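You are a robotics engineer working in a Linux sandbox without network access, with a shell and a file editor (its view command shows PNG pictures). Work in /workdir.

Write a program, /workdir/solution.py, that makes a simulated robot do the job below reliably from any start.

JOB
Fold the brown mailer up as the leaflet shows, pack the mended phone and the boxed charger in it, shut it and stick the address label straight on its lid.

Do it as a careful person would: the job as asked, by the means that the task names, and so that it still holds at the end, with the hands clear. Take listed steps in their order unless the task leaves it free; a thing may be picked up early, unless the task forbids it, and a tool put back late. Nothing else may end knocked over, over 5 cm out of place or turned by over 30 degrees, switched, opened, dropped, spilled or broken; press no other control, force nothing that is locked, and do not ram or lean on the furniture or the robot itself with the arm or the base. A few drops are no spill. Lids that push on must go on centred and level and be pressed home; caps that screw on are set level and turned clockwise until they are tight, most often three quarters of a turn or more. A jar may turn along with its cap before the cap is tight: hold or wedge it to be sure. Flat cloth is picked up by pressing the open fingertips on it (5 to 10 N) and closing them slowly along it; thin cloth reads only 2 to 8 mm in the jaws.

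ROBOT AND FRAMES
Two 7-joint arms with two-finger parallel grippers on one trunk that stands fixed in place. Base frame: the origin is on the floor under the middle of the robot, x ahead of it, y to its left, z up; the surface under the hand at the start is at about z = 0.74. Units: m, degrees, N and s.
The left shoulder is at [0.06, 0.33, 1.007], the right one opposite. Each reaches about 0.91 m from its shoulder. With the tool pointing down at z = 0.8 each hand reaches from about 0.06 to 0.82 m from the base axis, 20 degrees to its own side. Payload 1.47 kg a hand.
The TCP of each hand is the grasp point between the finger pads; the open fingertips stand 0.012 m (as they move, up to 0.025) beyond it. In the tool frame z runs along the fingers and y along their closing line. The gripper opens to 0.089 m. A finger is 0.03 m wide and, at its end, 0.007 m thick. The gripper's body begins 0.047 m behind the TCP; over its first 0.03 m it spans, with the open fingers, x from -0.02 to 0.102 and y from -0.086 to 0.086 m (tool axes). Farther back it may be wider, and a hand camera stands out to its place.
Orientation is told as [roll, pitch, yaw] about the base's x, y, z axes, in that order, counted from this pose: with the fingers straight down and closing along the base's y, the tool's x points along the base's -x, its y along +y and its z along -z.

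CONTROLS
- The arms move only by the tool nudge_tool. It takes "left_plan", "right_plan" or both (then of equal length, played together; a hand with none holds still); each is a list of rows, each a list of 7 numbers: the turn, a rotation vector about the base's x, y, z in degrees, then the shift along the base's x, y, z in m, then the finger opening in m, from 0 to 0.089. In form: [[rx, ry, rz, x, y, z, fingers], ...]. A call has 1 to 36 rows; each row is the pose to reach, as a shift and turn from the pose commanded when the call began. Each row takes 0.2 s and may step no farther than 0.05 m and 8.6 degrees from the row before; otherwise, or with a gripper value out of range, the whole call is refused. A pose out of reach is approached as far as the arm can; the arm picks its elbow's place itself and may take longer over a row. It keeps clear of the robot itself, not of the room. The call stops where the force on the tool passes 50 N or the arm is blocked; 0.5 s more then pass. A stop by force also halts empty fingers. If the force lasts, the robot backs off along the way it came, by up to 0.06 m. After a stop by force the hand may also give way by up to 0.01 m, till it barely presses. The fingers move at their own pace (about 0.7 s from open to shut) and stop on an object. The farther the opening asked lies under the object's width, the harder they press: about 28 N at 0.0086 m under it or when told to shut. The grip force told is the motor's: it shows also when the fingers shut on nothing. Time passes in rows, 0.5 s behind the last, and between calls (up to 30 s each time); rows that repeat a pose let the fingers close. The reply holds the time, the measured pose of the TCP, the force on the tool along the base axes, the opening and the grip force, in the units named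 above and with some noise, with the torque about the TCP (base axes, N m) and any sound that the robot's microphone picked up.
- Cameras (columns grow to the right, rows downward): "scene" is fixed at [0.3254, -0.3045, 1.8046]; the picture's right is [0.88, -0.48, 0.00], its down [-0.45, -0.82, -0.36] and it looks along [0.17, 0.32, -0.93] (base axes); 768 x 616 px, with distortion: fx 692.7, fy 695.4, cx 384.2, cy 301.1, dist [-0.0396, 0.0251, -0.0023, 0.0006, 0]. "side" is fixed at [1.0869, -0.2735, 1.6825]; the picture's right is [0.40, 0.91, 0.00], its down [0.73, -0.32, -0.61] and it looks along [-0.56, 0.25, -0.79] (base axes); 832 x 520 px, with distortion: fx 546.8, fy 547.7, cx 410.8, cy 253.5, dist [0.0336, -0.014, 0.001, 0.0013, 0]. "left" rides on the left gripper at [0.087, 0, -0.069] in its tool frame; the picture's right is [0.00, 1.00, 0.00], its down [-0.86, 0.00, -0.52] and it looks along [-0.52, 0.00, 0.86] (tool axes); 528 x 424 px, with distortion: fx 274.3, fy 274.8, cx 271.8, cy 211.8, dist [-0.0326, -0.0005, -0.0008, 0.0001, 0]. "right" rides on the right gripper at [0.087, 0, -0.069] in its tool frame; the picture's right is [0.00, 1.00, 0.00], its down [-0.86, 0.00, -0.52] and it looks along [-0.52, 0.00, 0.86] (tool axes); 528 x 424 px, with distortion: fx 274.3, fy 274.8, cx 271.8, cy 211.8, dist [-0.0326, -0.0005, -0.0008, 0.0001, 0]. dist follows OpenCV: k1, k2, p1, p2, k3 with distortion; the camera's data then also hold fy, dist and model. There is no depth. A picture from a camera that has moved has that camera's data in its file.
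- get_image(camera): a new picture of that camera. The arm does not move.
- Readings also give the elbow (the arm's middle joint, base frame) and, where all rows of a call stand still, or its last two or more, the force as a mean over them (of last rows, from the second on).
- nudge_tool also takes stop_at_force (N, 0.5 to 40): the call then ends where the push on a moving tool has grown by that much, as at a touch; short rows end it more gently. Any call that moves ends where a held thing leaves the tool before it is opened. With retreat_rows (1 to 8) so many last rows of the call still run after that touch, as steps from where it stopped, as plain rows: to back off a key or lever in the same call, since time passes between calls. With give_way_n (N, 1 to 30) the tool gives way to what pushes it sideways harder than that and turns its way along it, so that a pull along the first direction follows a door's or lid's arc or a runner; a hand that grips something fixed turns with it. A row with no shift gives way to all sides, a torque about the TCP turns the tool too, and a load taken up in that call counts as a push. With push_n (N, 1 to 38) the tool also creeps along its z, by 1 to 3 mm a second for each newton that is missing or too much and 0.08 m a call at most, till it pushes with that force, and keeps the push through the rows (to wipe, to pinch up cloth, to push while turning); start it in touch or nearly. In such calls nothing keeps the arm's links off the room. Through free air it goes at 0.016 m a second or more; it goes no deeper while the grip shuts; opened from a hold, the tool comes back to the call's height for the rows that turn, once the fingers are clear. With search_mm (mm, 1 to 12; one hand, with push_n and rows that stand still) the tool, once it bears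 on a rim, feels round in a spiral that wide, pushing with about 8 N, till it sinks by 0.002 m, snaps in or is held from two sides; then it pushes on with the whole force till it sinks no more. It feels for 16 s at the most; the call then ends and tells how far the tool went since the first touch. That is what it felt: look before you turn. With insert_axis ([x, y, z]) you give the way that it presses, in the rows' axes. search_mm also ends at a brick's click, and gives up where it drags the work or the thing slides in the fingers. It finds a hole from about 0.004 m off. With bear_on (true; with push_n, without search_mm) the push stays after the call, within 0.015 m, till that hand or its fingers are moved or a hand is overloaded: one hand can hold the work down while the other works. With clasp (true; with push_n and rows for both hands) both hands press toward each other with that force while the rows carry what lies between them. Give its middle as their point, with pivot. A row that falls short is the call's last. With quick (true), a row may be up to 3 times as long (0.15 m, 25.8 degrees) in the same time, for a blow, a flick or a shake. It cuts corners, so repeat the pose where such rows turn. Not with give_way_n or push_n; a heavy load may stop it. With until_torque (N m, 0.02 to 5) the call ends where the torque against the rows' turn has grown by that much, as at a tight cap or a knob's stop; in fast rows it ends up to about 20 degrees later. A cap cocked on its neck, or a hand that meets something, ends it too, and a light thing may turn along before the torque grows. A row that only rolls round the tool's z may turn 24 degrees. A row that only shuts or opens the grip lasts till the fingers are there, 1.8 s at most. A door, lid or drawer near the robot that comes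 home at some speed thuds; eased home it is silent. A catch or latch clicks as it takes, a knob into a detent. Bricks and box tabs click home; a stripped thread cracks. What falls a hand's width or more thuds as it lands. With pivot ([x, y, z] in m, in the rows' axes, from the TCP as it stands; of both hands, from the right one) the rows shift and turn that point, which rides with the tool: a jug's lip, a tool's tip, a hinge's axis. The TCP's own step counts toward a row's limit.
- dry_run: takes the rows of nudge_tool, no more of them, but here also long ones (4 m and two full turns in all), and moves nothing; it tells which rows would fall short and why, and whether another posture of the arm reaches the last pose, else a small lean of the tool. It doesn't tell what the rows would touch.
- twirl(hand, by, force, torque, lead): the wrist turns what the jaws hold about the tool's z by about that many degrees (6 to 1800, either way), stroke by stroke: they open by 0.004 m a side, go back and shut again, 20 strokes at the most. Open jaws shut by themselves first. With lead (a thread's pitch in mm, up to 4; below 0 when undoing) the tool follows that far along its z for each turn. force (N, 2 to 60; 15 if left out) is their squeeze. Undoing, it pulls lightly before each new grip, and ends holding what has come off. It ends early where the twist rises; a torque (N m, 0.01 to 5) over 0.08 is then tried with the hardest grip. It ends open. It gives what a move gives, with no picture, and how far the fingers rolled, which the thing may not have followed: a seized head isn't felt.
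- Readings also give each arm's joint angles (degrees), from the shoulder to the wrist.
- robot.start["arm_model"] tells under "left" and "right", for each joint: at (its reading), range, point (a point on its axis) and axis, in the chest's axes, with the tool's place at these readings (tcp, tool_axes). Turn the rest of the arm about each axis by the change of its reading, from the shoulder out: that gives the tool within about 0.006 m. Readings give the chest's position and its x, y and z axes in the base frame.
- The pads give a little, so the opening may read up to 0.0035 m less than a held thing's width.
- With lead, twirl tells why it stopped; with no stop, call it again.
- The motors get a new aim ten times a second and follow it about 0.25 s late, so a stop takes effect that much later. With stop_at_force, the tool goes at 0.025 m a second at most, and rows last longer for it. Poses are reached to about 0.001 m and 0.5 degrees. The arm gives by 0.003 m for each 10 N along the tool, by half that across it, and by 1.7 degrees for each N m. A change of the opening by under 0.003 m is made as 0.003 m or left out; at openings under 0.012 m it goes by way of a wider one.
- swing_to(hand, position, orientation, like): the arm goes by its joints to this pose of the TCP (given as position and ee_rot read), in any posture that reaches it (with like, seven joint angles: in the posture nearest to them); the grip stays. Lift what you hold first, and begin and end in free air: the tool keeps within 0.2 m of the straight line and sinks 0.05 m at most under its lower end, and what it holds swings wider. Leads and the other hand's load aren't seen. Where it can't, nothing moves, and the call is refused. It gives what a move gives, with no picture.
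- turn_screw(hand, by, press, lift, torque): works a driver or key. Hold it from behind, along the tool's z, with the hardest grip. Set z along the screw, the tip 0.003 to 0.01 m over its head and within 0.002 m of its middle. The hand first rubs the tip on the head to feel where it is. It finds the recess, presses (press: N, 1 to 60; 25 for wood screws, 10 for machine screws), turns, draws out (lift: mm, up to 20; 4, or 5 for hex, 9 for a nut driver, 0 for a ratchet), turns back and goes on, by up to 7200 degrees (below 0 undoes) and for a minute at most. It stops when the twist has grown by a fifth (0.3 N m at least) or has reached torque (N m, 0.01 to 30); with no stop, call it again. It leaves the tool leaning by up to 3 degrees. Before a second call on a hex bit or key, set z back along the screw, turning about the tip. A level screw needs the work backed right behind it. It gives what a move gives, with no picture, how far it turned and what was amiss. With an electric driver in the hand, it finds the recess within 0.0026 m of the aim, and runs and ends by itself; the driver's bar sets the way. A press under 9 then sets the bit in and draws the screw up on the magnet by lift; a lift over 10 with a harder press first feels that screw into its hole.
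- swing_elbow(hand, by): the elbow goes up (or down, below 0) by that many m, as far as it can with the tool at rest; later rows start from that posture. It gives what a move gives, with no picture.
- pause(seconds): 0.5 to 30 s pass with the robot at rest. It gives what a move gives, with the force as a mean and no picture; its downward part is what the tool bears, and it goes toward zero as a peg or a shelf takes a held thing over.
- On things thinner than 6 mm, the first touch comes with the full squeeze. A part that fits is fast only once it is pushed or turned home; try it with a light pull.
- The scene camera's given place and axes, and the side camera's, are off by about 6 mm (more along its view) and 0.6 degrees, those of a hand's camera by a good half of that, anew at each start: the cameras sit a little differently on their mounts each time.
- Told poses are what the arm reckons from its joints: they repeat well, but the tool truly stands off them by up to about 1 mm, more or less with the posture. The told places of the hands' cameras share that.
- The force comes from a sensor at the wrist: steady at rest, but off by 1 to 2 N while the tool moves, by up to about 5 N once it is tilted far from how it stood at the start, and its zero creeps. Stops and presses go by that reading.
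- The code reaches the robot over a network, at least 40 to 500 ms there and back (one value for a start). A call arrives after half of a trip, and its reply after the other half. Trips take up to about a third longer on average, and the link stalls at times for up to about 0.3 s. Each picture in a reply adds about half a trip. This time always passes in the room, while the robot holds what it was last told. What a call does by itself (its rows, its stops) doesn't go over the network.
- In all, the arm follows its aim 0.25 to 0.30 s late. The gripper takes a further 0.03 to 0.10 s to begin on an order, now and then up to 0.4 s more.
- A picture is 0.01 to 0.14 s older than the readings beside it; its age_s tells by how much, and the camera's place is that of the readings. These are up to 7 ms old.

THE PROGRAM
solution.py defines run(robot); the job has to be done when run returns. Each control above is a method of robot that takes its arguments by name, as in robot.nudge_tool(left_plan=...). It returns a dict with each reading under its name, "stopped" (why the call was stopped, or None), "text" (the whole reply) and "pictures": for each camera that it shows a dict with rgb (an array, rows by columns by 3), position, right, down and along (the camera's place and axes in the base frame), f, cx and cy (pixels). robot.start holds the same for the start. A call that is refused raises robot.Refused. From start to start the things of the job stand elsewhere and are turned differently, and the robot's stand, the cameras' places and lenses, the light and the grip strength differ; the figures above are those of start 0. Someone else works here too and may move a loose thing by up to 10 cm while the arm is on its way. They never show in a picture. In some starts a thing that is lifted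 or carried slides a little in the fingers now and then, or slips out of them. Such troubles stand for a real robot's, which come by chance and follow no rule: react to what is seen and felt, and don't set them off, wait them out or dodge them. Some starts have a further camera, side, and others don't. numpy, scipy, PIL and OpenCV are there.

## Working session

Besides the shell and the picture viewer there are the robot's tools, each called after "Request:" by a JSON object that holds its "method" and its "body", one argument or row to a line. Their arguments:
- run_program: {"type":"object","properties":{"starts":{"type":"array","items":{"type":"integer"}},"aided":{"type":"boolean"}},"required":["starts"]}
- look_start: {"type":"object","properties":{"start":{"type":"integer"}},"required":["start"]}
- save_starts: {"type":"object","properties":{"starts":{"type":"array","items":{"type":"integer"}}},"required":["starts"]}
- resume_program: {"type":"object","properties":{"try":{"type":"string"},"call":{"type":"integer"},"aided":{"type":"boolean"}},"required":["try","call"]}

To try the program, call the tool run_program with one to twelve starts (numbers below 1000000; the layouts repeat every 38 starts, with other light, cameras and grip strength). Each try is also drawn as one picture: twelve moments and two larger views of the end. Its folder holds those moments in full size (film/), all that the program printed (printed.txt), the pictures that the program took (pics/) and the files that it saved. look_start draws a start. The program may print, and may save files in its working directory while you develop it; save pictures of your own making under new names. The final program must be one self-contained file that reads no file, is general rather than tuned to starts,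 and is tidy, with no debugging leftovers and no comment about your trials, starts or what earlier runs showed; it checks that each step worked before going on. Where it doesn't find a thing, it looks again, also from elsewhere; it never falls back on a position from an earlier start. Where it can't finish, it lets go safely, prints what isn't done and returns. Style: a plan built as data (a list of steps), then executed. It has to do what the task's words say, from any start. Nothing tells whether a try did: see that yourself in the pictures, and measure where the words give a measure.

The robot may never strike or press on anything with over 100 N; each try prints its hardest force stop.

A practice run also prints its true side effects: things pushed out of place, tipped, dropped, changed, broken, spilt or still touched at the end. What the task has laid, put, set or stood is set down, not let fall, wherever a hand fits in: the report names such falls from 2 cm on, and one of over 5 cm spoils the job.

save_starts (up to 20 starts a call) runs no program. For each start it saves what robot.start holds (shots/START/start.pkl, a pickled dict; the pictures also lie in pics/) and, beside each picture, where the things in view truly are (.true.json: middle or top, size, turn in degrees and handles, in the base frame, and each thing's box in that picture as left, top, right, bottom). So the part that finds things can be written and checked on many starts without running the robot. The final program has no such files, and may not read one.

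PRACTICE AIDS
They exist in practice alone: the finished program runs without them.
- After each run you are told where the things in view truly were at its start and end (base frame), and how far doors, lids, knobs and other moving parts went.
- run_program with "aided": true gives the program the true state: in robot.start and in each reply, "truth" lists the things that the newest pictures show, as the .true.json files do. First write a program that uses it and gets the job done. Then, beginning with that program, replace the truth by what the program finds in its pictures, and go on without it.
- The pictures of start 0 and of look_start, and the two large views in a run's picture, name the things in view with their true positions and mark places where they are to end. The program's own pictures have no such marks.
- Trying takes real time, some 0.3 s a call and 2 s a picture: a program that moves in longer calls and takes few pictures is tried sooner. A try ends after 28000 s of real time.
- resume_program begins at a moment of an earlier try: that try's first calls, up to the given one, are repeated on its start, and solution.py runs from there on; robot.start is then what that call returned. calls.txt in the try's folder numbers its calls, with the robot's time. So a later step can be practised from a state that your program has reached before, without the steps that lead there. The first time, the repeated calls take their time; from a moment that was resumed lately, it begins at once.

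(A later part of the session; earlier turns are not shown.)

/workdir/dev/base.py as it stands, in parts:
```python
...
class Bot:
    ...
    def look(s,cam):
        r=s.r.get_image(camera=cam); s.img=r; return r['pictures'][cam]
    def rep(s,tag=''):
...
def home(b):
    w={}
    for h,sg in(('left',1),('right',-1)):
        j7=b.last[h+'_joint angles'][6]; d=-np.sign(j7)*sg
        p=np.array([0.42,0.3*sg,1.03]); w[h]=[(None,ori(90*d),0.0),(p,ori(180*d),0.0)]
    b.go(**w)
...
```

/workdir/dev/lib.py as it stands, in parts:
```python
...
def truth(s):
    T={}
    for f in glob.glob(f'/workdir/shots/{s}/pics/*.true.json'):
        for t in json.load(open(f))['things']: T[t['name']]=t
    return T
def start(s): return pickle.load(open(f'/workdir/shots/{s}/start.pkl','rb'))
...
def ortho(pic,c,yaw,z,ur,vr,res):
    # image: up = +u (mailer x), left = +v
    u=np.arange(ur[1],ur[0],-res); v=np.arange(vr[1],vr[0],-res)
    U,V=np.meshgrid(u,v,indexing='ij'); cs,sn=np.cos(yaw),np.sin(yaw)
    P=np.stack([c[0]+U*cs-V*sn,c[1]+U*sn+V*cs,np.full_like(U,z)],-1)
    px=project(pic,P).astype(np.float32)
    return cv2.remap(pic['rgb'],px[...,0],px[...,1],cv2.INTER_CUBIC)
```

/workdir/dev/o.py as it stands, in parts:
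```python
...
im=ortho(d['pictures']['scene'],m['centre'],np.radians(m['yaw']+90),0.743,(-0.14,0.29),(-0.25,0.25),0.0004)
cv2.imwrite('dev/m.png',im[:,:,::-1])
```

Request:
{"method": "run_program", "body": {
  "starts": [5],
  "aided": true
}}

```text
start 5: the program ran to its end; ended at 113 s after 62 calls; force stops 1, the hardest at 50 N; side effects: post box is still touched; picture: runs/017_start5/film.png
truly, at the start (base frame, m): brown mailer middle [0.543, 0.072, 0.741], turned -89.0 degrees; mended phone middle [0.687, -0.282, 0.754], turned 139.0 degrees; brown mailer inside top [0.547, 0.072, 0.743], turned -89.0 degrees; boxed charger middle [0.764, -0.194, 0.756], turned 139.0 degrees; address label middle [0.672, 0.381, 0.815], turned -55.0 degrees; brown mailer left front ear middle [0.461, 0.183, 0.741], turned to -0.0 degrees (shut 90.0, open 0.0); brown mailer front wall middle [0.461, 0.071, 0.741], turned to 0.0 degrees (shut 90.0, open 0.0); brown mailer left outer wall middle [0.541, 0.196, 0.741], turned to -0.0 degrees (shut 90.0, open 0.0); brown mailer left wall top middle [0.541, 0.229, 0.741], turned to -0.0 degrees (shut 90.0, open 0.0); brown mailer left inner wall middle [0.54, 0.262, 0.741], turned to -0.0 degrees (shut 90.0, open 0.0); brown mailer left back ear middle [0.622, 0.185, 0.741], turned to 0.0 degrees (shut 90.0, open 0.0); brown mailer right front ear middle [0.463, -0.042, 0.741], turned to -0.0 degrees (shut 90.0, open 0.0); brown mailer back wall middle [0.625, 0.073, 0.741], turned to -0.0 degrees (shut 90.0, open 0.0); brown mailer right outer wall middle [0.544, -0.052, 0.741], turned to -0.0 degrees (shut 90.0, open 0.0); brown mailer right wall top middle [0.544, -0.086, 0.741], turned to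 -0.0 degrees (shut 90.0, open 0.0); brown mailer left lid wing middle [0.704, 0.178, 0.741], turned to 0.0 degrees (shut 90.0, open 0.0)
truly, at the end (base frame, m): brown mailer middle [0.524, 0.066, 0.741], turned -86.0 degrees; mended phone middle [0.687, -0.282, 0.754], turned 139.0 degrees; brown mailer inside top [0.528, 0.066, 0.743], turned -86.0 degrees; boxed charger middle [0.764, -0.194, 0.756], turned 139.0 degrees; address label middle [0.672, 0.381, 0.815], turned -55.0 degrees; brown mailer front wall middle [0.463, 0.061, 0.77], turned to 71.5 degrees (shut 90.0, open 0.0); brown mailer left outer wall middle [0.515, 0.189, 0.742], turned to 0.2 degrees (shut 90.0, open 0.0); brown mailer left front ear middle [0.456, 0.174, 0.769], turned to -0.0 degrees (shut 90.0, open 0.0); brown mailer left wall top middle [0.513, 0.223, 0.742], turned to -0.0 degrees (shut 90.0, open 0.0); brown mailer left back ear middle [0.596, 0.184, 0.742], turned to 0.9 degrees (shut 90.0, open 0.0); brown mailer right front ear middle [0.471, -0.051, 0.769], turned to -0.0 degrees (shut 90.0, open 0.0); brown mailer back wall middle [0.606, 0.071, 0.742], turned to 0.1 degrees (shut 90.0, open 0.0); brown mailer left inner wall middle [0.511, 0.256, 0.742], turned to 0.0 degrees (shut 90.0, open 0.0); brown mailer right outer wall middle [0.533, -0.058, 0.742], turned to 0.3 degrees (shut 90.0, open 0.0); brown mailer left lid wing middle [0.679, 0.181, 0.742], turned to 0.7 degrees (shut 90.0, open 0.0); brown mailer right wall top middle [0.535, -0.092, 0.742], turned to -0.1 degrees (shut 90.0, open 0.0)
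truly, parts that move: brown mailer left front ear turns from 90 (shut) to 0 (open) degrees: -0 at the start, -0 to -0 on the way, -0 at the end; brown mailer front wall turns from 90 (shut) to 0 (open) degrees: 0 at the start, 0 to 131 on the way, 71.5 at the end; brown mailer left outer wall turns from 90 (shut) to 0 (open) degrees: -0 at the start, -0 to 1 on the way, 0.2 at the end; brown mailer left wall top turns from 90 (shut) to 0 (open) degrees: -0 at the start, -0 to -0 on the way, -0 at the end; brown mailer left inner wall turns from 90 (shut) to 0 (open) degrees: -0 at the start, -0 to -0 on the way, 0 at the end; brown mailer left back ear turns from 90 (shut) to 0 (open) degrees: 0 at the start, 0 to 1 on the way, 0.9 at the end; brown mailer right front ear turns from 90 (shut) to 0 (open) degrees: -0 at the start, -0 to -0 on the way, -0 at the end; brown mailer back wall turns from 90 (shut) to 0 (open) degrees: -0 at the start, -0 to 0.1 on the way, 0.1 at the end
drag | l -47.1 0.1 2.5 F3.0 0.3 7.2 o70.7 e0.0 | r -126.8 -371.1 265.7 F0.3 -0.2 -0.1 o0.0 e0.7
  ## dragged [0.5, 0.069, 0.742] -89.0 0 F=0.1 lbe=0.3 lo=0.1
hold | l -1.8 61.1 3.7 F-5.1 2.1 19.2 o0.0 e0.0 | r -154.8 -35.0 55.2 F0.3 0.1 0.3 o0.0 e0.3
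-0.03 [-0.8 -0.8 -1. ] 2.7 [0.502, 0.069, 0.741]
-0.027 [-1.2  0.2 -0.5] 4.7 [0.502, 0.069, 0.741]
-0.024 [-0.4 -0.3 -1.4] 6.9 [0.502, 0.069, 0.741]
-0.021 [-2.  -1.6 -2.2] 8.9 [0.503, 0.069, 0.741]
-0.018 [-0.5  0.4 -2.3] 11.2 [0.503, 0.069, 0.741]
-0.014 [-1.8 -1.7 -3.7] 13.9 [0.504, 0.069, 0.741]
-0.008 [-0.9  0.3 -3. ] 18.0 [0.504, 0.069, 0.741]
0.0 [-1.6 -1.3 -3.2] 23.5 [0.504, 0.069, 0.741]
0.01 [-1.4 -0.1 -3.2] 30.8 [0.505, 0.069, 0.741]
  ## released [0.505, 0.069, 0.741] -89.0 0 F=12.1 lbe=0.3 lo=0.1 ro=0.1 lw=0.1
  note: ['stops so far: 1, the hardest at 50 N']
  stopped: stopped in row 3 (left hand): the force on the tool passed its limit at 50 N (the readings are from after the stop); the commanded pose is now the measured one
  note: ['stops so far: 1, the hardest at 50 N']
  note: ['stops so far: 1, the hardest at 50 N']
  note: ['stops so far: 1, the hardest at 50 N']
45 [-1.4 -1.2 -3.5] 46.3 [0.519, 0.065, 0.743]   note: ['stops so far: 1, the hardest at 50 N']
released 21.7
  note: ['stops so far: 1, the hardest at 50 N']
70 [-2.5 -0.1 -0.6] 62.6 [0.521, 0.065, 0.741]   note: ['stops so far: 1, the hardest at 50 N']
released 10.3
  note: ['stops so far: 1, the hardest at 50 N']
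90 [-3.9  0.   2.3] 80.0 [0.522, 0.065, 0.741]   note: ['stops so far: 1, the hardest at 50 N']
released 40.3
  note: ['stops so far: 1, the hardest at 50 N']
110 [-3.   1.3  2.5] 99.8 [0.522, 0.065, 0.741]   note: ['stops so far: 1, the hardest at 50 N']
released 51.3
  note: ['stops so far: 1, the hardest at 50 N']
130 [-2.3  1.6  3.1] 120.2 [0.522, 0.065, 0.741]   note: ['stops so far: 1, the hardest at 50 N']
released 62.9
  note: ['stops so far: 1, the hardest at 50 N']
150 [-11.4  -5.   19. ] 131.0 [0.524, 0.066, 0.741]   note: ['stops so far: 1, the hardest at 50 N']
released 71.6
  ## 20s later [0.524, 0.066, 0.741] -86.0 0 F=71.5 B=0.1 lbe=0.9 lo=0.2 ro=0.3 rt=-0.1 lw=0.7
```

```bash
cd /workdir
cat > dev/o2.py <<'E'
import sys; sys.path.insert(0,'dev')
from lib import *
ims=[]
for s in range(38):
    T=truth(s);d=start(s)
    im=ortho(d['pictures']['scene'],[0,0],0,0.74,(0.2,1.15),(-0.7,0.7),0.004).copy()
    for x in np.arange(0.3,1.11,0.1): r=int((1.15-x)/0.004); cv2.line(im,(0,r),(12,r),(255,0,0),1)
    cv2.putText(im,str(s),(14,20),0,0.6,(255,255,0),2)
    ims.append(im)
ims+=[ims[0]*0]*2
cv2.imwrite('dev/m.png',np.vstack([np.hstack(ims[i*5:i*5+5]) for i in range(8)])[:,:,::-1])
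E
python3 dev/o2.py
```

```text
(no output)
```

View /workdir/dev/m.png

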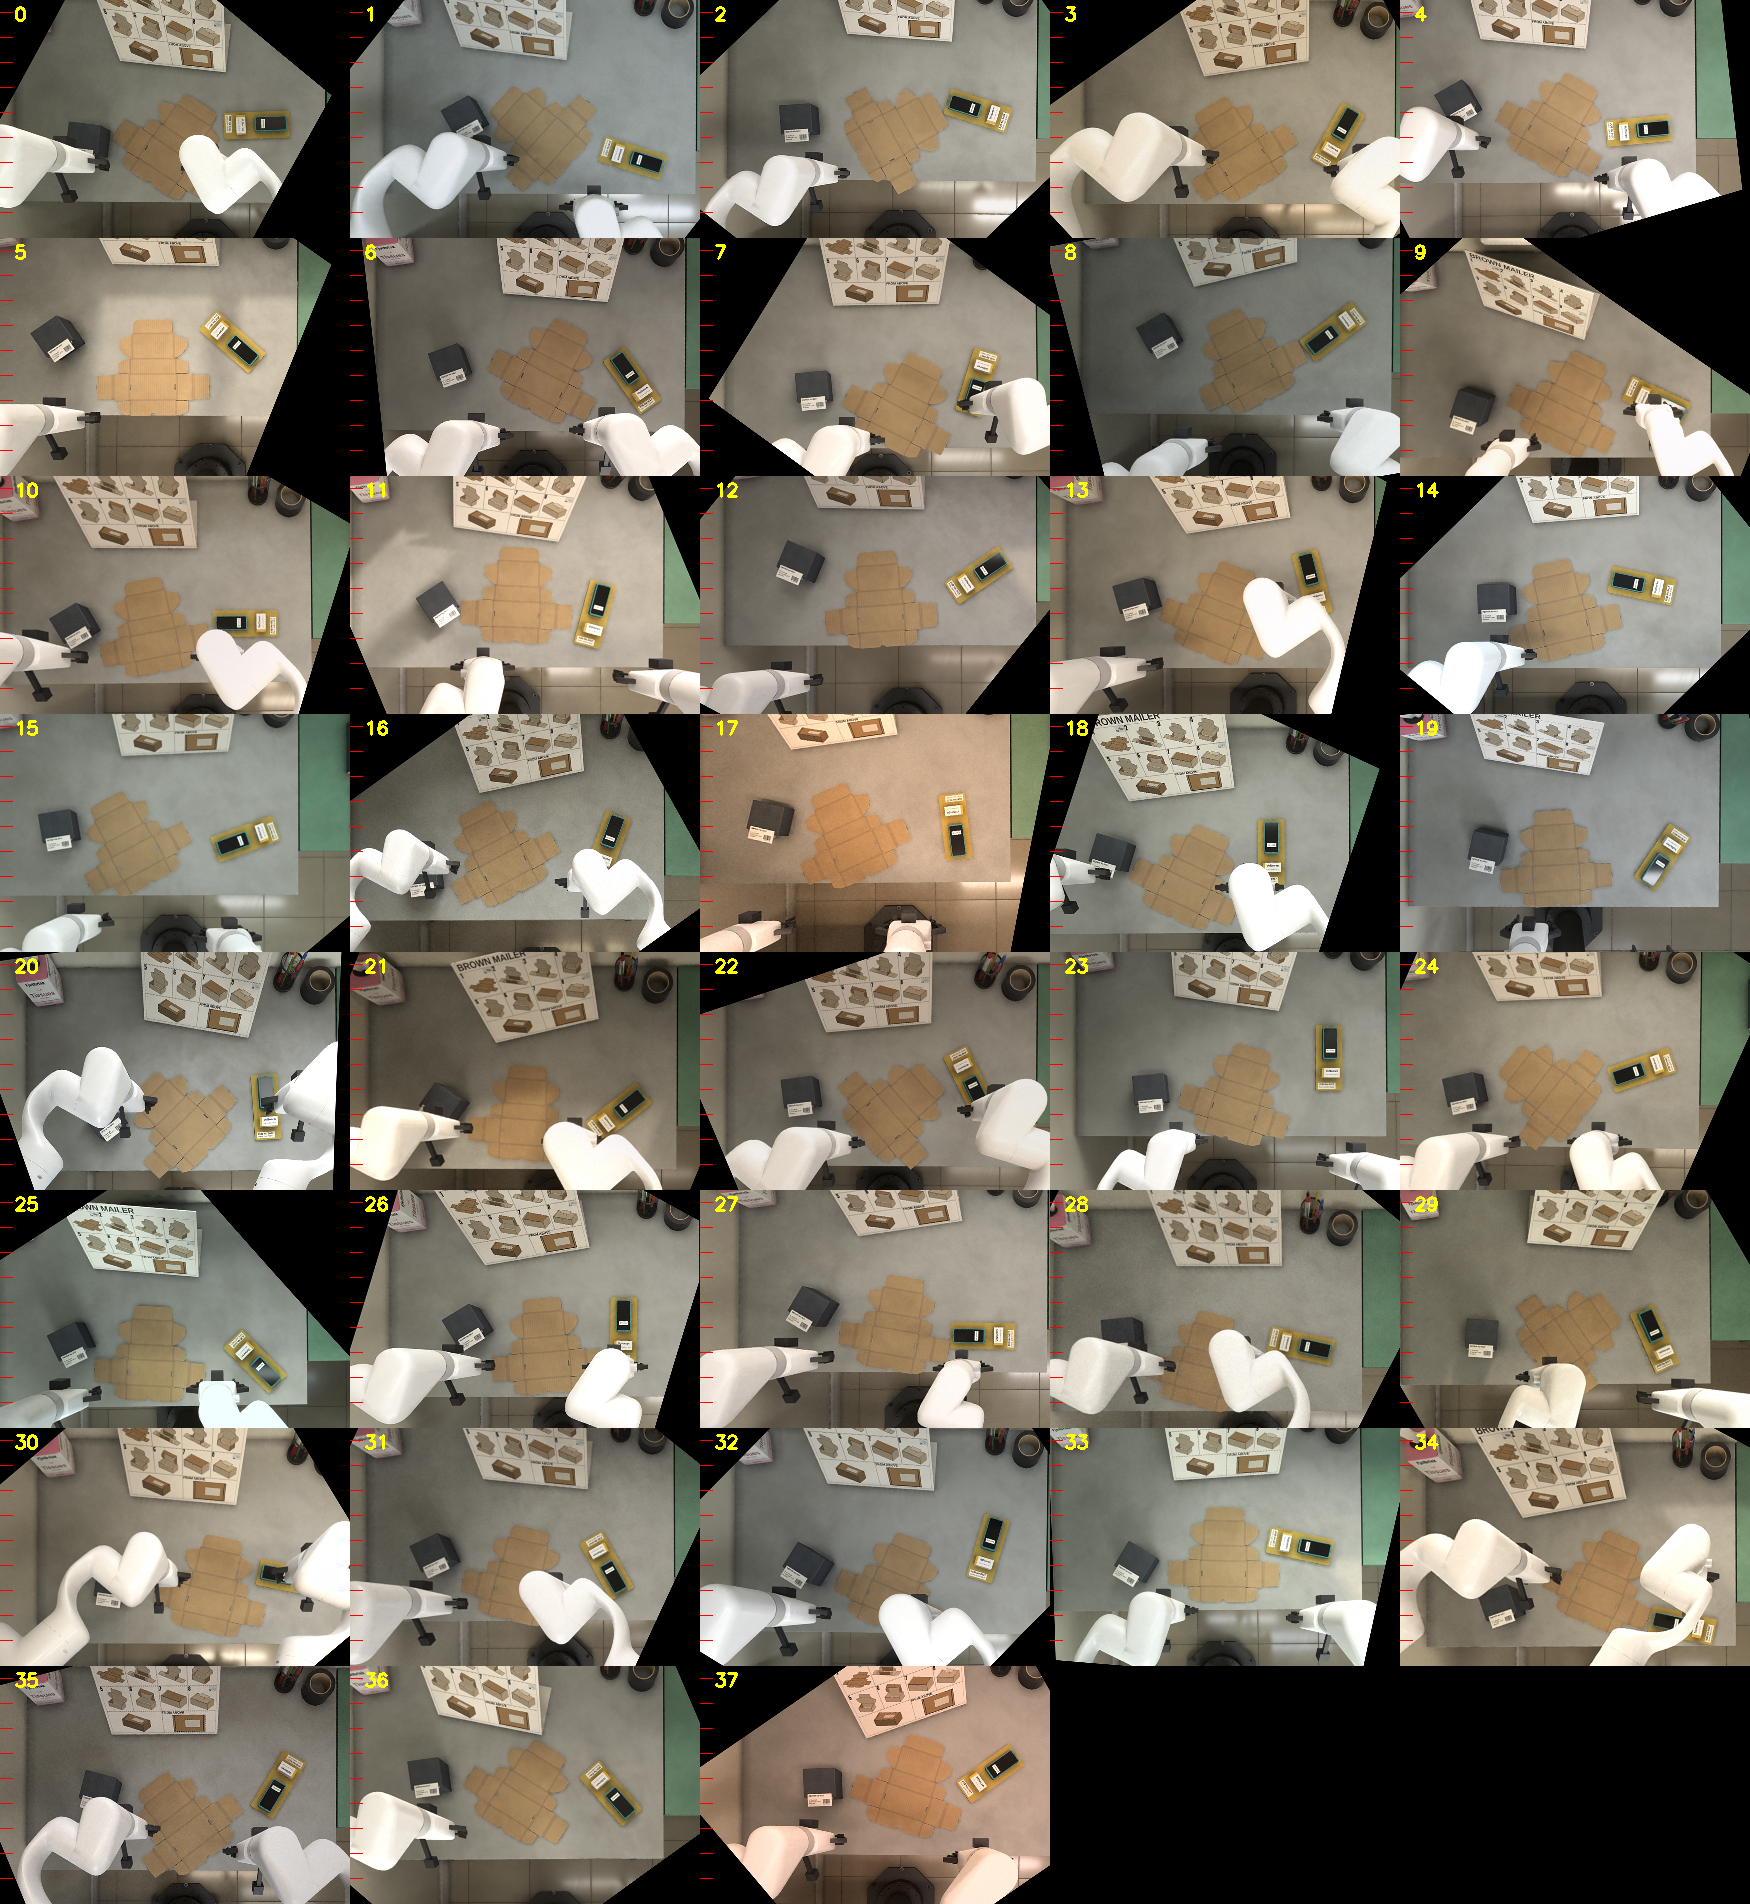

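```bash
cd /workdir; ls; cat dev/base.py; cat dev/e8.py; cat dev/lib.py
```

```text
dev
pics
runs
shots
solution.py
start0
import numpy as np, cv2, time
from scipy.spatial.transform import Rotation as Rot, Slerp
R0=np.diag([-1.,1.,-1.])
def rot(axis,deg):
    a=np.asarray(axis,float); return Rot.from_rotvec(a/np.linalg.norm(a)*np.radians(deg)).as_matrix()
X,Y,Z=np.eye(3)
def from_rpy(rpy): return Rot.from_euler('xyz',rpy,degrees=True).as_matrix()@R0
def to_rpy(R): return Rot.from_matrix(R@R0).as_euler('xyz',degrees=True)
def ang(A,B): return np.degrees(Rot.from_matrix(A@B.T).magnitude())
class Bot:
    def __init__(s,robot):
        s.r=robot; s.last=robot.start; s.cmd={}; s.grip={}
        for h in('left','right'): s.sync(h); s.grip[h]=min(0.089,s.last[h+'_opening'])
    def pose(s,h): return np.array(s.last[h+'_position']),from_rpy(s.last[h+'_ee_rot'])
    def sync(s,h): s.cmd[h]=s.pose(h)
    def force(s,h): return np.array(s.last[h+'_ft_force'])
    def go(s,left=None,right=None,step=0.04,turn=7.5,hold=0,**kw):
        """left/right: list of (p,R,g) way points"""
        ways={h:w for h,w in(('left',left),('right',right)) if w}
        n=max(len(w) for w in ways.values())
        cur={h:(*s.cmd[h],s.grip[h]) for h in ways}; rows={h:[] for h in ways}
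        for i in range(n):
            tg={}
            for h,w in ways.items():
                p,R,g=w[min(i,len(w)-1)]
                tg[h]=(cur[h][0] if p is None else np.array(p,float),cur[h][1] if R is None else R,cur[h][2] if g is None else g)
            k=max(1,*[int(np.ceil(max(np.linalg.norm(tg[h][0]-cur[h][0])/step,ang(tg[h][1],cur[h][1])/turn)-1e-6)) for h in ways])
            for h in ways:
                rv=Rot.from_matrix(tg[h][1]@cur[h][1].T).as_rotvec()
                for j in range(1,k+1):
                    t=j/k; rows[h].append((cur[h][0]+t*(tg[h][0]-cur[h][0]),Rot.from_rotvec(rv*t).as_matrix()@cur[h][1],cur[h][2]+t*(tg[h][2]-cur[h][2])))
            cur=tg
        for h in ways: rows[h]+=[rows[h][-1]]*hold
        N=len(next(iter(rows.values()))); i=0
        while i<N:
            j=min(N,i+36)
            for h in ways:
                for m in range(i,j):
                    if ang(rows[h][m][1],s.cmd[h][1])>170: j=m; break
            plans={h+'_plan':[[*np.degrees(Rot.from_matrix(R@s.cmd[h][1].T).as_rotvec()),*(p-s.cmd[h][0]),float(np.clip(g,0,0.089))] for p,R,g in rows[h][i:j]] for h in ways}
            plans={k:[[float(x) for x in r] for r in v] for k,v in plans.items()}
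            s.last=s.r.nudge_tool(**plans,**kw)
            for h in ways: s.cmd[h]=rows[h][j-1][:2]; s.grip[h]=rows[h][j-1][2]
            notes=[l for l in s.last['text'].split('\n') if not l.startswith(('clock','left_','right_','chest','left joints','right joints','stopped in row'))]
            if notes: print('  note:',notes)
            if s.last['stopped'] or 'push_n' in kw or any('short' in l for l in notes):
                for h in ways: s.sync(h)
                if s.last['stopped']:
                    
                    if 'as was asked' not in s.last['stopped']: print('  stopped:',s.last['stopped'][:300])
                    break
            i=j
        return s.last
    def one(s,h,way,**kw): return s.go(**{h:way},**kw)
    def look(s,cam):
        r=s.r.get_image(camera=cam); s.img=r; return r['pictures'][cam]
    def rep(s,tag=''):
        L=s.last
        def f(h):
            p,R=s.pose(h); t=p+R[:,2]*tiplen(L[h+'_opening'])
            if getattr(s,'F',None): t=s.F.inv(t)
            return '| %s %.1f %.1f %.1f F%.1f %.1f %.1f o%.1f e%.1f'%(h[0],*(1000*t),*L[h+'_ft_force'],1000*L[h+'_opening'],1000*np.linalg.norm(s.cmd[h][0]-p))
        print(tag,*[f(h) for h in('left','right')])
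def things(r): return {t['name']:t for t in r.get('truth',[])} if isinstance(r.get('truth'),list) else r.get('truth')
TIPG=[0,0.004,0.015,0.03,0.05,0.07,0.089]; TIPZ=[0.0241,0.0245,0.0252,0.0248,0.0229,0.0187,0.0123]
def tiplen(g): return float(np.interp(g,TIPG,TIPZ))
class Frame:
    def __init__(s,x,y,yaw,z=0.74): s.o=np.array([x,y,z]); s.yaw=yaw; s.R=rot(Z,yaw)
    def p(s,u): return s.o+s.R@np.asarray(u,float)
    def inv(s,p): return s.R.T@(np.asarray(p)-s.o)
    def tip(s,u,R,g=0.0,off=(0,0,0)):
        """pose that puts the tool point (off from the middle of the fingertips) at u; R in box frame"""
        Rw=s.R@R
        return s.p(u)-Rw@(np.array(off,float)+[0,0,tiplen(g)]),Rw,g
def ori(yaw,lean=0,to=0):
    """fingers down, turned by yaw, body leaning by lean toward direction to"""
    d=np.radians(to)
    return rot([-np.sin(d),np.cos(d),0],lean)@rot(Z,yaw)@R0
SH={'front wall':'F','back wall':'B','lid':'lid','tuck flap':'tuck','left front ear':'lfe','right front ear':'rfe','left back ear':'lbe','right back ear':'rbe','left outer wall':'lo','left wall top':'lt','left inner wall':'li','right outer wall':'ro','right wall top':'rt','right inner wall':'ri','left lid wing':'lw','right lid wing':'rw'}
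def state(b,cams=('side',),tag='',quiet=False):
    T={}
    for c in cams:
        b.look(c); T.update(things(b.img))
    m=T.get('brown mailer',{})
    if not quiet: print('  ##',tag,m.get('centre'),m.get('yaw'),m.get('tilt'),' '.join('%s=%g'%(v,T['brown mailer '+k]['now']) for k,v in SH.items() if 'brown mailer '+k in T and T['brown mailer '+k]['now']!=0))
    return T
def true_frame(T):
    m=T['brown mailer']; yaw=m['yaw']+90
    pts=[(T['brown mailer '+k]['pivot'][:2],v) for k,v in (('left inner wall',(0,.1612)),('right inner wall',(0,-.1612)),('left outer wall',(0,.0933)),('right outer wall',(0,-.0933)),('front wall',(-.0515,0)),('back wall',(.0515,0))) if 'brown mailer '+k in T and (abs(T['brown mailer '+k]['pivot'][2]-0.741)<0.0015)]+[(m['centre'][:2],(0,0))]
    A=np.array([p for p,_ in pts]); B=np.array([v for _,v in pts])
    if np.ptp(B,axis=0).max()>0.15:
        a=A-A.mean(0); c=B-B.mean(0); yaw=np.degrees(np.arctan2((c[:,0]*a[:,1]-c[:,1]*a[:,0]).sum(),(a*c).sum()))
    o=A.mean(0)-rot(Z,yaw)[:2,:2]@B.mean(0)
    return Frame(o[0],o[1],yaw)
def home(b):
    w={}
    for h,sg in(('left',1),('right',-1)):
        j7=b.last[h+'_joint angles'][6]; d=-np.sign(j7)*sg
        p=np.array([0.42,0.3*sg,1.03]); w[h]=[(None,ori(90*d),0.0),(p,ori(180*d),0.0)]
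    b.go(**w)
def corners(g):
    h=g/2; return np.array([[sx*0.015,sy*yy,0] for sx in(-1,1) for sy in(-1,1) for yy in(h,h+0.0065)])
def low(R,g): return (corners(g)@R.T)[:,2].min()
def run(robot):
    b=Bot(robot); F=b.F=true_frame(things(robot.start))
    home(b)
    b.go(left=[F.tip([0.0,0.0,0.1],ori(180),0.07),F.tip([0.0,0.0,0.006],ori(180),0.07)],hold=2)
    b.go(left=[(None,None,None)],hold=5,push_n=8)
    b.go(left=[F.tip([-0.05,0.0,0.003],ori(180),0.07)],step=0.004,hold=1,push_n=8); b.rep('drag')
    b.go(left=[F.tip([-0.05,0.03,0.1],ori(180),0.0)])
    T=state(b,tag='dragged'); F=b.F=true_frame(T)
    b.go(right=[(None,ori(270),0),([0.42,-0.15,1.0],ori(270),0)])
    RL=ori(180,25,90)
    R,g=ori(270,45,180),0; off=(0,0.0065,0); v=-0.035
    P=lambda u,z,R=R:F.tip([u,v,z],R,g,off)
    b.go(left=[F.tip([0.0,0.06,0.1],RL),F.tip([0.0,0.06,0.007],RL)],right=[P(-0.15,0.06)],hold=1)
    b.go(left=[(None,None,None)],hold=7,push_n=20,bear_on=True,insert_axis=[0,0,-1]); b.rep('hold')
    T=state(b,quiet=True); F=b.F=true_frame(T)
    b.go(right=[P(-0.13,-0.035),P(-0.088,-0.035)],hold=3)
    for z in (-0.03,-0.027,-0.024,-0.021,-0.018,-0.014,-0.008,0.0,0.01):
        b.go(right=[P(-0.088,z)],hold=6); T=state(b,quiet=True); print(z,b.force('right'),T['brown mailer front wall']['now'],T['brown mailer']['centre'])
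    b.go(right=[P(-0.13,0.01)],hold=1); T=state(b,tag='released')
    if T['brown mailer front wall']['now']<8: return
    b.go(left=[F.tip([0.0,0.06,0.02],RL),F.tip([0.03,0.06,0.007],RL)],hold=1)
    b.go(left=[(None,None,None)],hold=7,push_n=15,bear_on=True,insert_axis=[0,0,-1])
    T=state(b,quiet=True); F=b.F=true_frame(T)
    b.go(right=[P(-0.125,-0.005),P(-0.1,-0.005)])
    for a in (45,70,90,110,130,150):
        r=0.05
        b.go(right=[P(-0.0515-r*np.cos(x)-0.002*np.sin(x),0.0015+r*np.sin(x)-0.002*np.cos(x)) for x in np.radians(np.linspace(max(5,a-70),a,10))],hold=4); T=state(b,quiet=True); print(a,b.force('right'),T['brown mailer front wall']['now'],T['brown mailer']['centre'],end=' ')
        b.go(right=[P(-0.0515-r*np.cos(x)-0.002*np.sin(x),0.0015+r*np.sin(x)-0.002*np.cos(x)) for x in np.radians(np.linspace(a,max(5,a-70),10))],hold=2); T=state(b,quiet=True); print('released',T['brown mailer front wall']['now'])
    robot.pause(seconds=20); state(b,tag='20s later')
import json,glob,pickle,numpy as np,cv2
def truth(s):
    T={}
    for f in glob.glob(f'/workdir/shots/{s}/pics/*.true.json'):
        for t in json.load(open(f))['things']: T[t['name']]=t
    return T
def start(s): return pickle.load(open(f'/workdir/shots/{s}/start.pkl','rb'))
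def loadpic(p):
    d=json.load(open(p.replace('.png','.json')))
    d={k:(np.array(v) if isinstance(v,list) else v) for k,v in d.items()}
    d['rgb']=cv2.imread(p)[:,:,::-1].copy(); return d
def project(pic,P):
    P=np.asarray(P,float); d=P-np.asarray(pic['position'])
    z=d@np.asarray(pic['along']); x=d@np.asarray(pic['right'])/z; y=d@np.asarray(pic['down'])/z
    k1,k2,p1,p2,k3=pic.get('dist',[0]*5); r2=x*x+y*y; g=1+k1*r2+k2*r2*r2+k3*r2**3
    xd=x*g+2*p1*x*y+p2*(r2+2*x*x); yd=y*g+p1*(r2+2*y*y)+2*p2*x*y
    return np.stack([pic['f']*xd+pic['cx'],pic.get('fy',pic['f'])*yd+pic['cy']],-1)
def ortho(pic,c,yaw,z,ur,vr,res):
    # image: up = +u (mailer x), left = +v
    u=np.arange(ur[1],ur[0],-res); v=np.arange(vr[1],vr[0],-res)
    U,V=np.meshgrid(u,v,indexing='ij'); cs,sn=np.cos(yaw),np.sin(yaw)
    P=np.stack([c[0]+U*cs-V*sn,c[1]+U*sn+V*cs,np.full_like(U,z)],-1)
    px=project(pic,P).astype(np.float32)
    return cv2.remap(pic['rgb'],px[...,0],px[...,1],cv2.INTER_CUBIC)
```

```bash
cd /workdir; ls runs; ls dev; ls shots/5 shots/5/pics; cat shots/5/pics/000_scene.true.json | head -c 5000
```

```text
003_start6
004_start5
005_start5
006_start5
007_start5
008_start5
009_start5
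010_start5
011_start5
012_start5
013_start5
014_start5
015_start5
016_start5
017_start5
base.py
e1.py
e2.py
e3.py
e3b.py
e4.py
e5.py
e6.py
e7.py
e8.py
geo.py
leaf.png
lib.py
m.png
o.py
o2.py
summ.py
shots/5:
pics
start.pkl

shots/5/pics:
000_left.json
000_left.png
000_left.true.json
000_right.json
000_right.png
000_right.true.json
000_scene.json
000_scene.png
000_scene.true.json
000_side.json
000_side.png
000_side.true.json
{"time_s": 0.0, "things": [{"name": "brown mailer", "centre": [0.543, 0.072, 0.741], "size": [0.186, 0.103, 0.003], "yaw": -89.0, "tilt": 0, "foot_top_z": [0.74, 0.743], "box": [279, 283, 367, 391]}, {"name": "mended phone", "centre": [0.687, -0.282, 0.754], "size": [0.058, 0.128, 0.016], "yaw": 139.0, "tilt": 0, "foot_top_z": [0.746, 0.762], "box": [448, 447, 503, 531]}, {"name": "brown mailer inside", "top": [0.547, 0.072, 0.743], "size": [0.142, 0.076], "yaw": -89.0}, {"name": "boxed charger", "centre": [0.764, -0.194, 0.756], "size": [0.07, 0.036, 0.02], "yaw": 139.0, "tilt": 0, "foot_top_z": [0.746, 0.766], "box": [472, 405, 519, 440]}, {"name": "address label", "centre": [0.672, 0.381, 0.815], "size": [0.089, 0.046, 0.0], "yaw": -55.0, "tilt": 0, "foot_top_z": [0.815, 0.816], "box": [304, 142, 355, 179]}, {"name": "brown mailer left front ear", "centre": [0.461, 0.183, 0.741], "handles": [[0.464, 0.2, 0.741]], "moves": "turns", "axis": [1.0, 0.01, 0.0], "pivot": [0.459, 0.16, 0.741], "now": -0.0, "shut_open": [90.0, 0.0], "box": [247, 284, 278, 315]}, {"name": "brown mailer front wall", "centre": [0.461, 0.071, 0.741], "moves": "turns", "axis": [-0.01, 1.0, 0.0], "pivot": [0.491, 0.071, 0.741], "now": 0.0, "shut_open": [90.0, 0.0], "box": [249, 304, 313, 402]}, {"name": "brown mailer left outer wall", "centre": [0.541, 0.196, 0.741], "moves": "turns",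 "axis": [1.0, 0.01, 0.0], "pivot": [0.542, 0.165, 0.741], "now": -0.0, "shut_open": [90.0, 0.0], "box": [269, 257, 331, 302]}, {"name": "brown mailer left wall top", "centre": [0.541, 0.229, 0.741], "moves": "turns", "axis": [1.0, 0.01, 0.0], "pivot": [0.541, 0.226, 0.741], "now": -0.0, "shut_open": [90.0, 0.0], "box": [270, 255, 319, 275]}, {"name": "brown mailer left inner wall", "centre": [0.54, 0.262, 0.741], "handles": [[0.54, 0.285, 0.741]], "moves": "turns", "axis": [1.0, 0.01, 0.0], "pivot": [0.541, 0.233, 0.741], "now": -0.0, "shut_open": [90.0, 0.0], "box": [261, 231, 318, 272]}, {"name": "brown mailer left back ear", "centre": [0.622, 0.185, 0.741], "handles": [[0.618, 0.202, 0.741]], "moves": "turns", "axis": [1.0, 0.01, 0.0], "pivot": [0.624, 0.162, 0.741], "now": 0.0, "shut_open": [90.0, 0.0], "box": [325, 257, 361, 284]}, {"name": "brown mailer right front ear", "centre": [0.463, -0.042, 0.741], "handles": [[0.467, -0.059, 0.741]], "moves": "turns", "axis": [-1.0, -0.01, 0.0], "pivot": [0.461, -0.019, 0.741], "now": -0.0, "shut_open": [90.0, 0.0], "box": [281, 390, 320, 423]}, {"name": "brown mailer back wall", "centre": [0.625, 0.073, 0.741], "moves": "turns", "axis": [0.01, -1.0, 0.0], "pivot": [0.594, 0.072, 0.741], "now": -0.0, "shut_open": [90.0, 0.0], "box": [332, 274, 399, 369]}, {"name": "brown mailer right outer wall", "centre": [0.544, -0.052, 0.741], "moves": "turns", "axis": [-1.0, -0.01, 0.0], "pivot": [0.544, -0.022, 0.741], "now": -0.0, "shut_open": [90.0, 0.0], "box": [313, 370, 381, 423]}, {"name": "brown mailer right wall top", "centre": [0.544, -0.086, 0.741], "moves": "turns", "axis": [-1.0, -0.01, 0.0], "pivot": [0.544, -0.083, 0.741], "now": -0.0, "shut_open": [90.0, 0.0], "box": [326, 401, 380, 425]}, {"name": "brown mailer left lid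 wing", "centre": [0.704, 0.178, 0.741], "handles": [[0.714, 0.2, 0.741]], "moves": "turns", "axis": [1.0, 0.01, 0.0], "pivot": [0.702, 0.155, 0.741], "now": 0.0, "shut_open": [90.0, 0.0], "box": [363, 243, 408, 277]}]}
```

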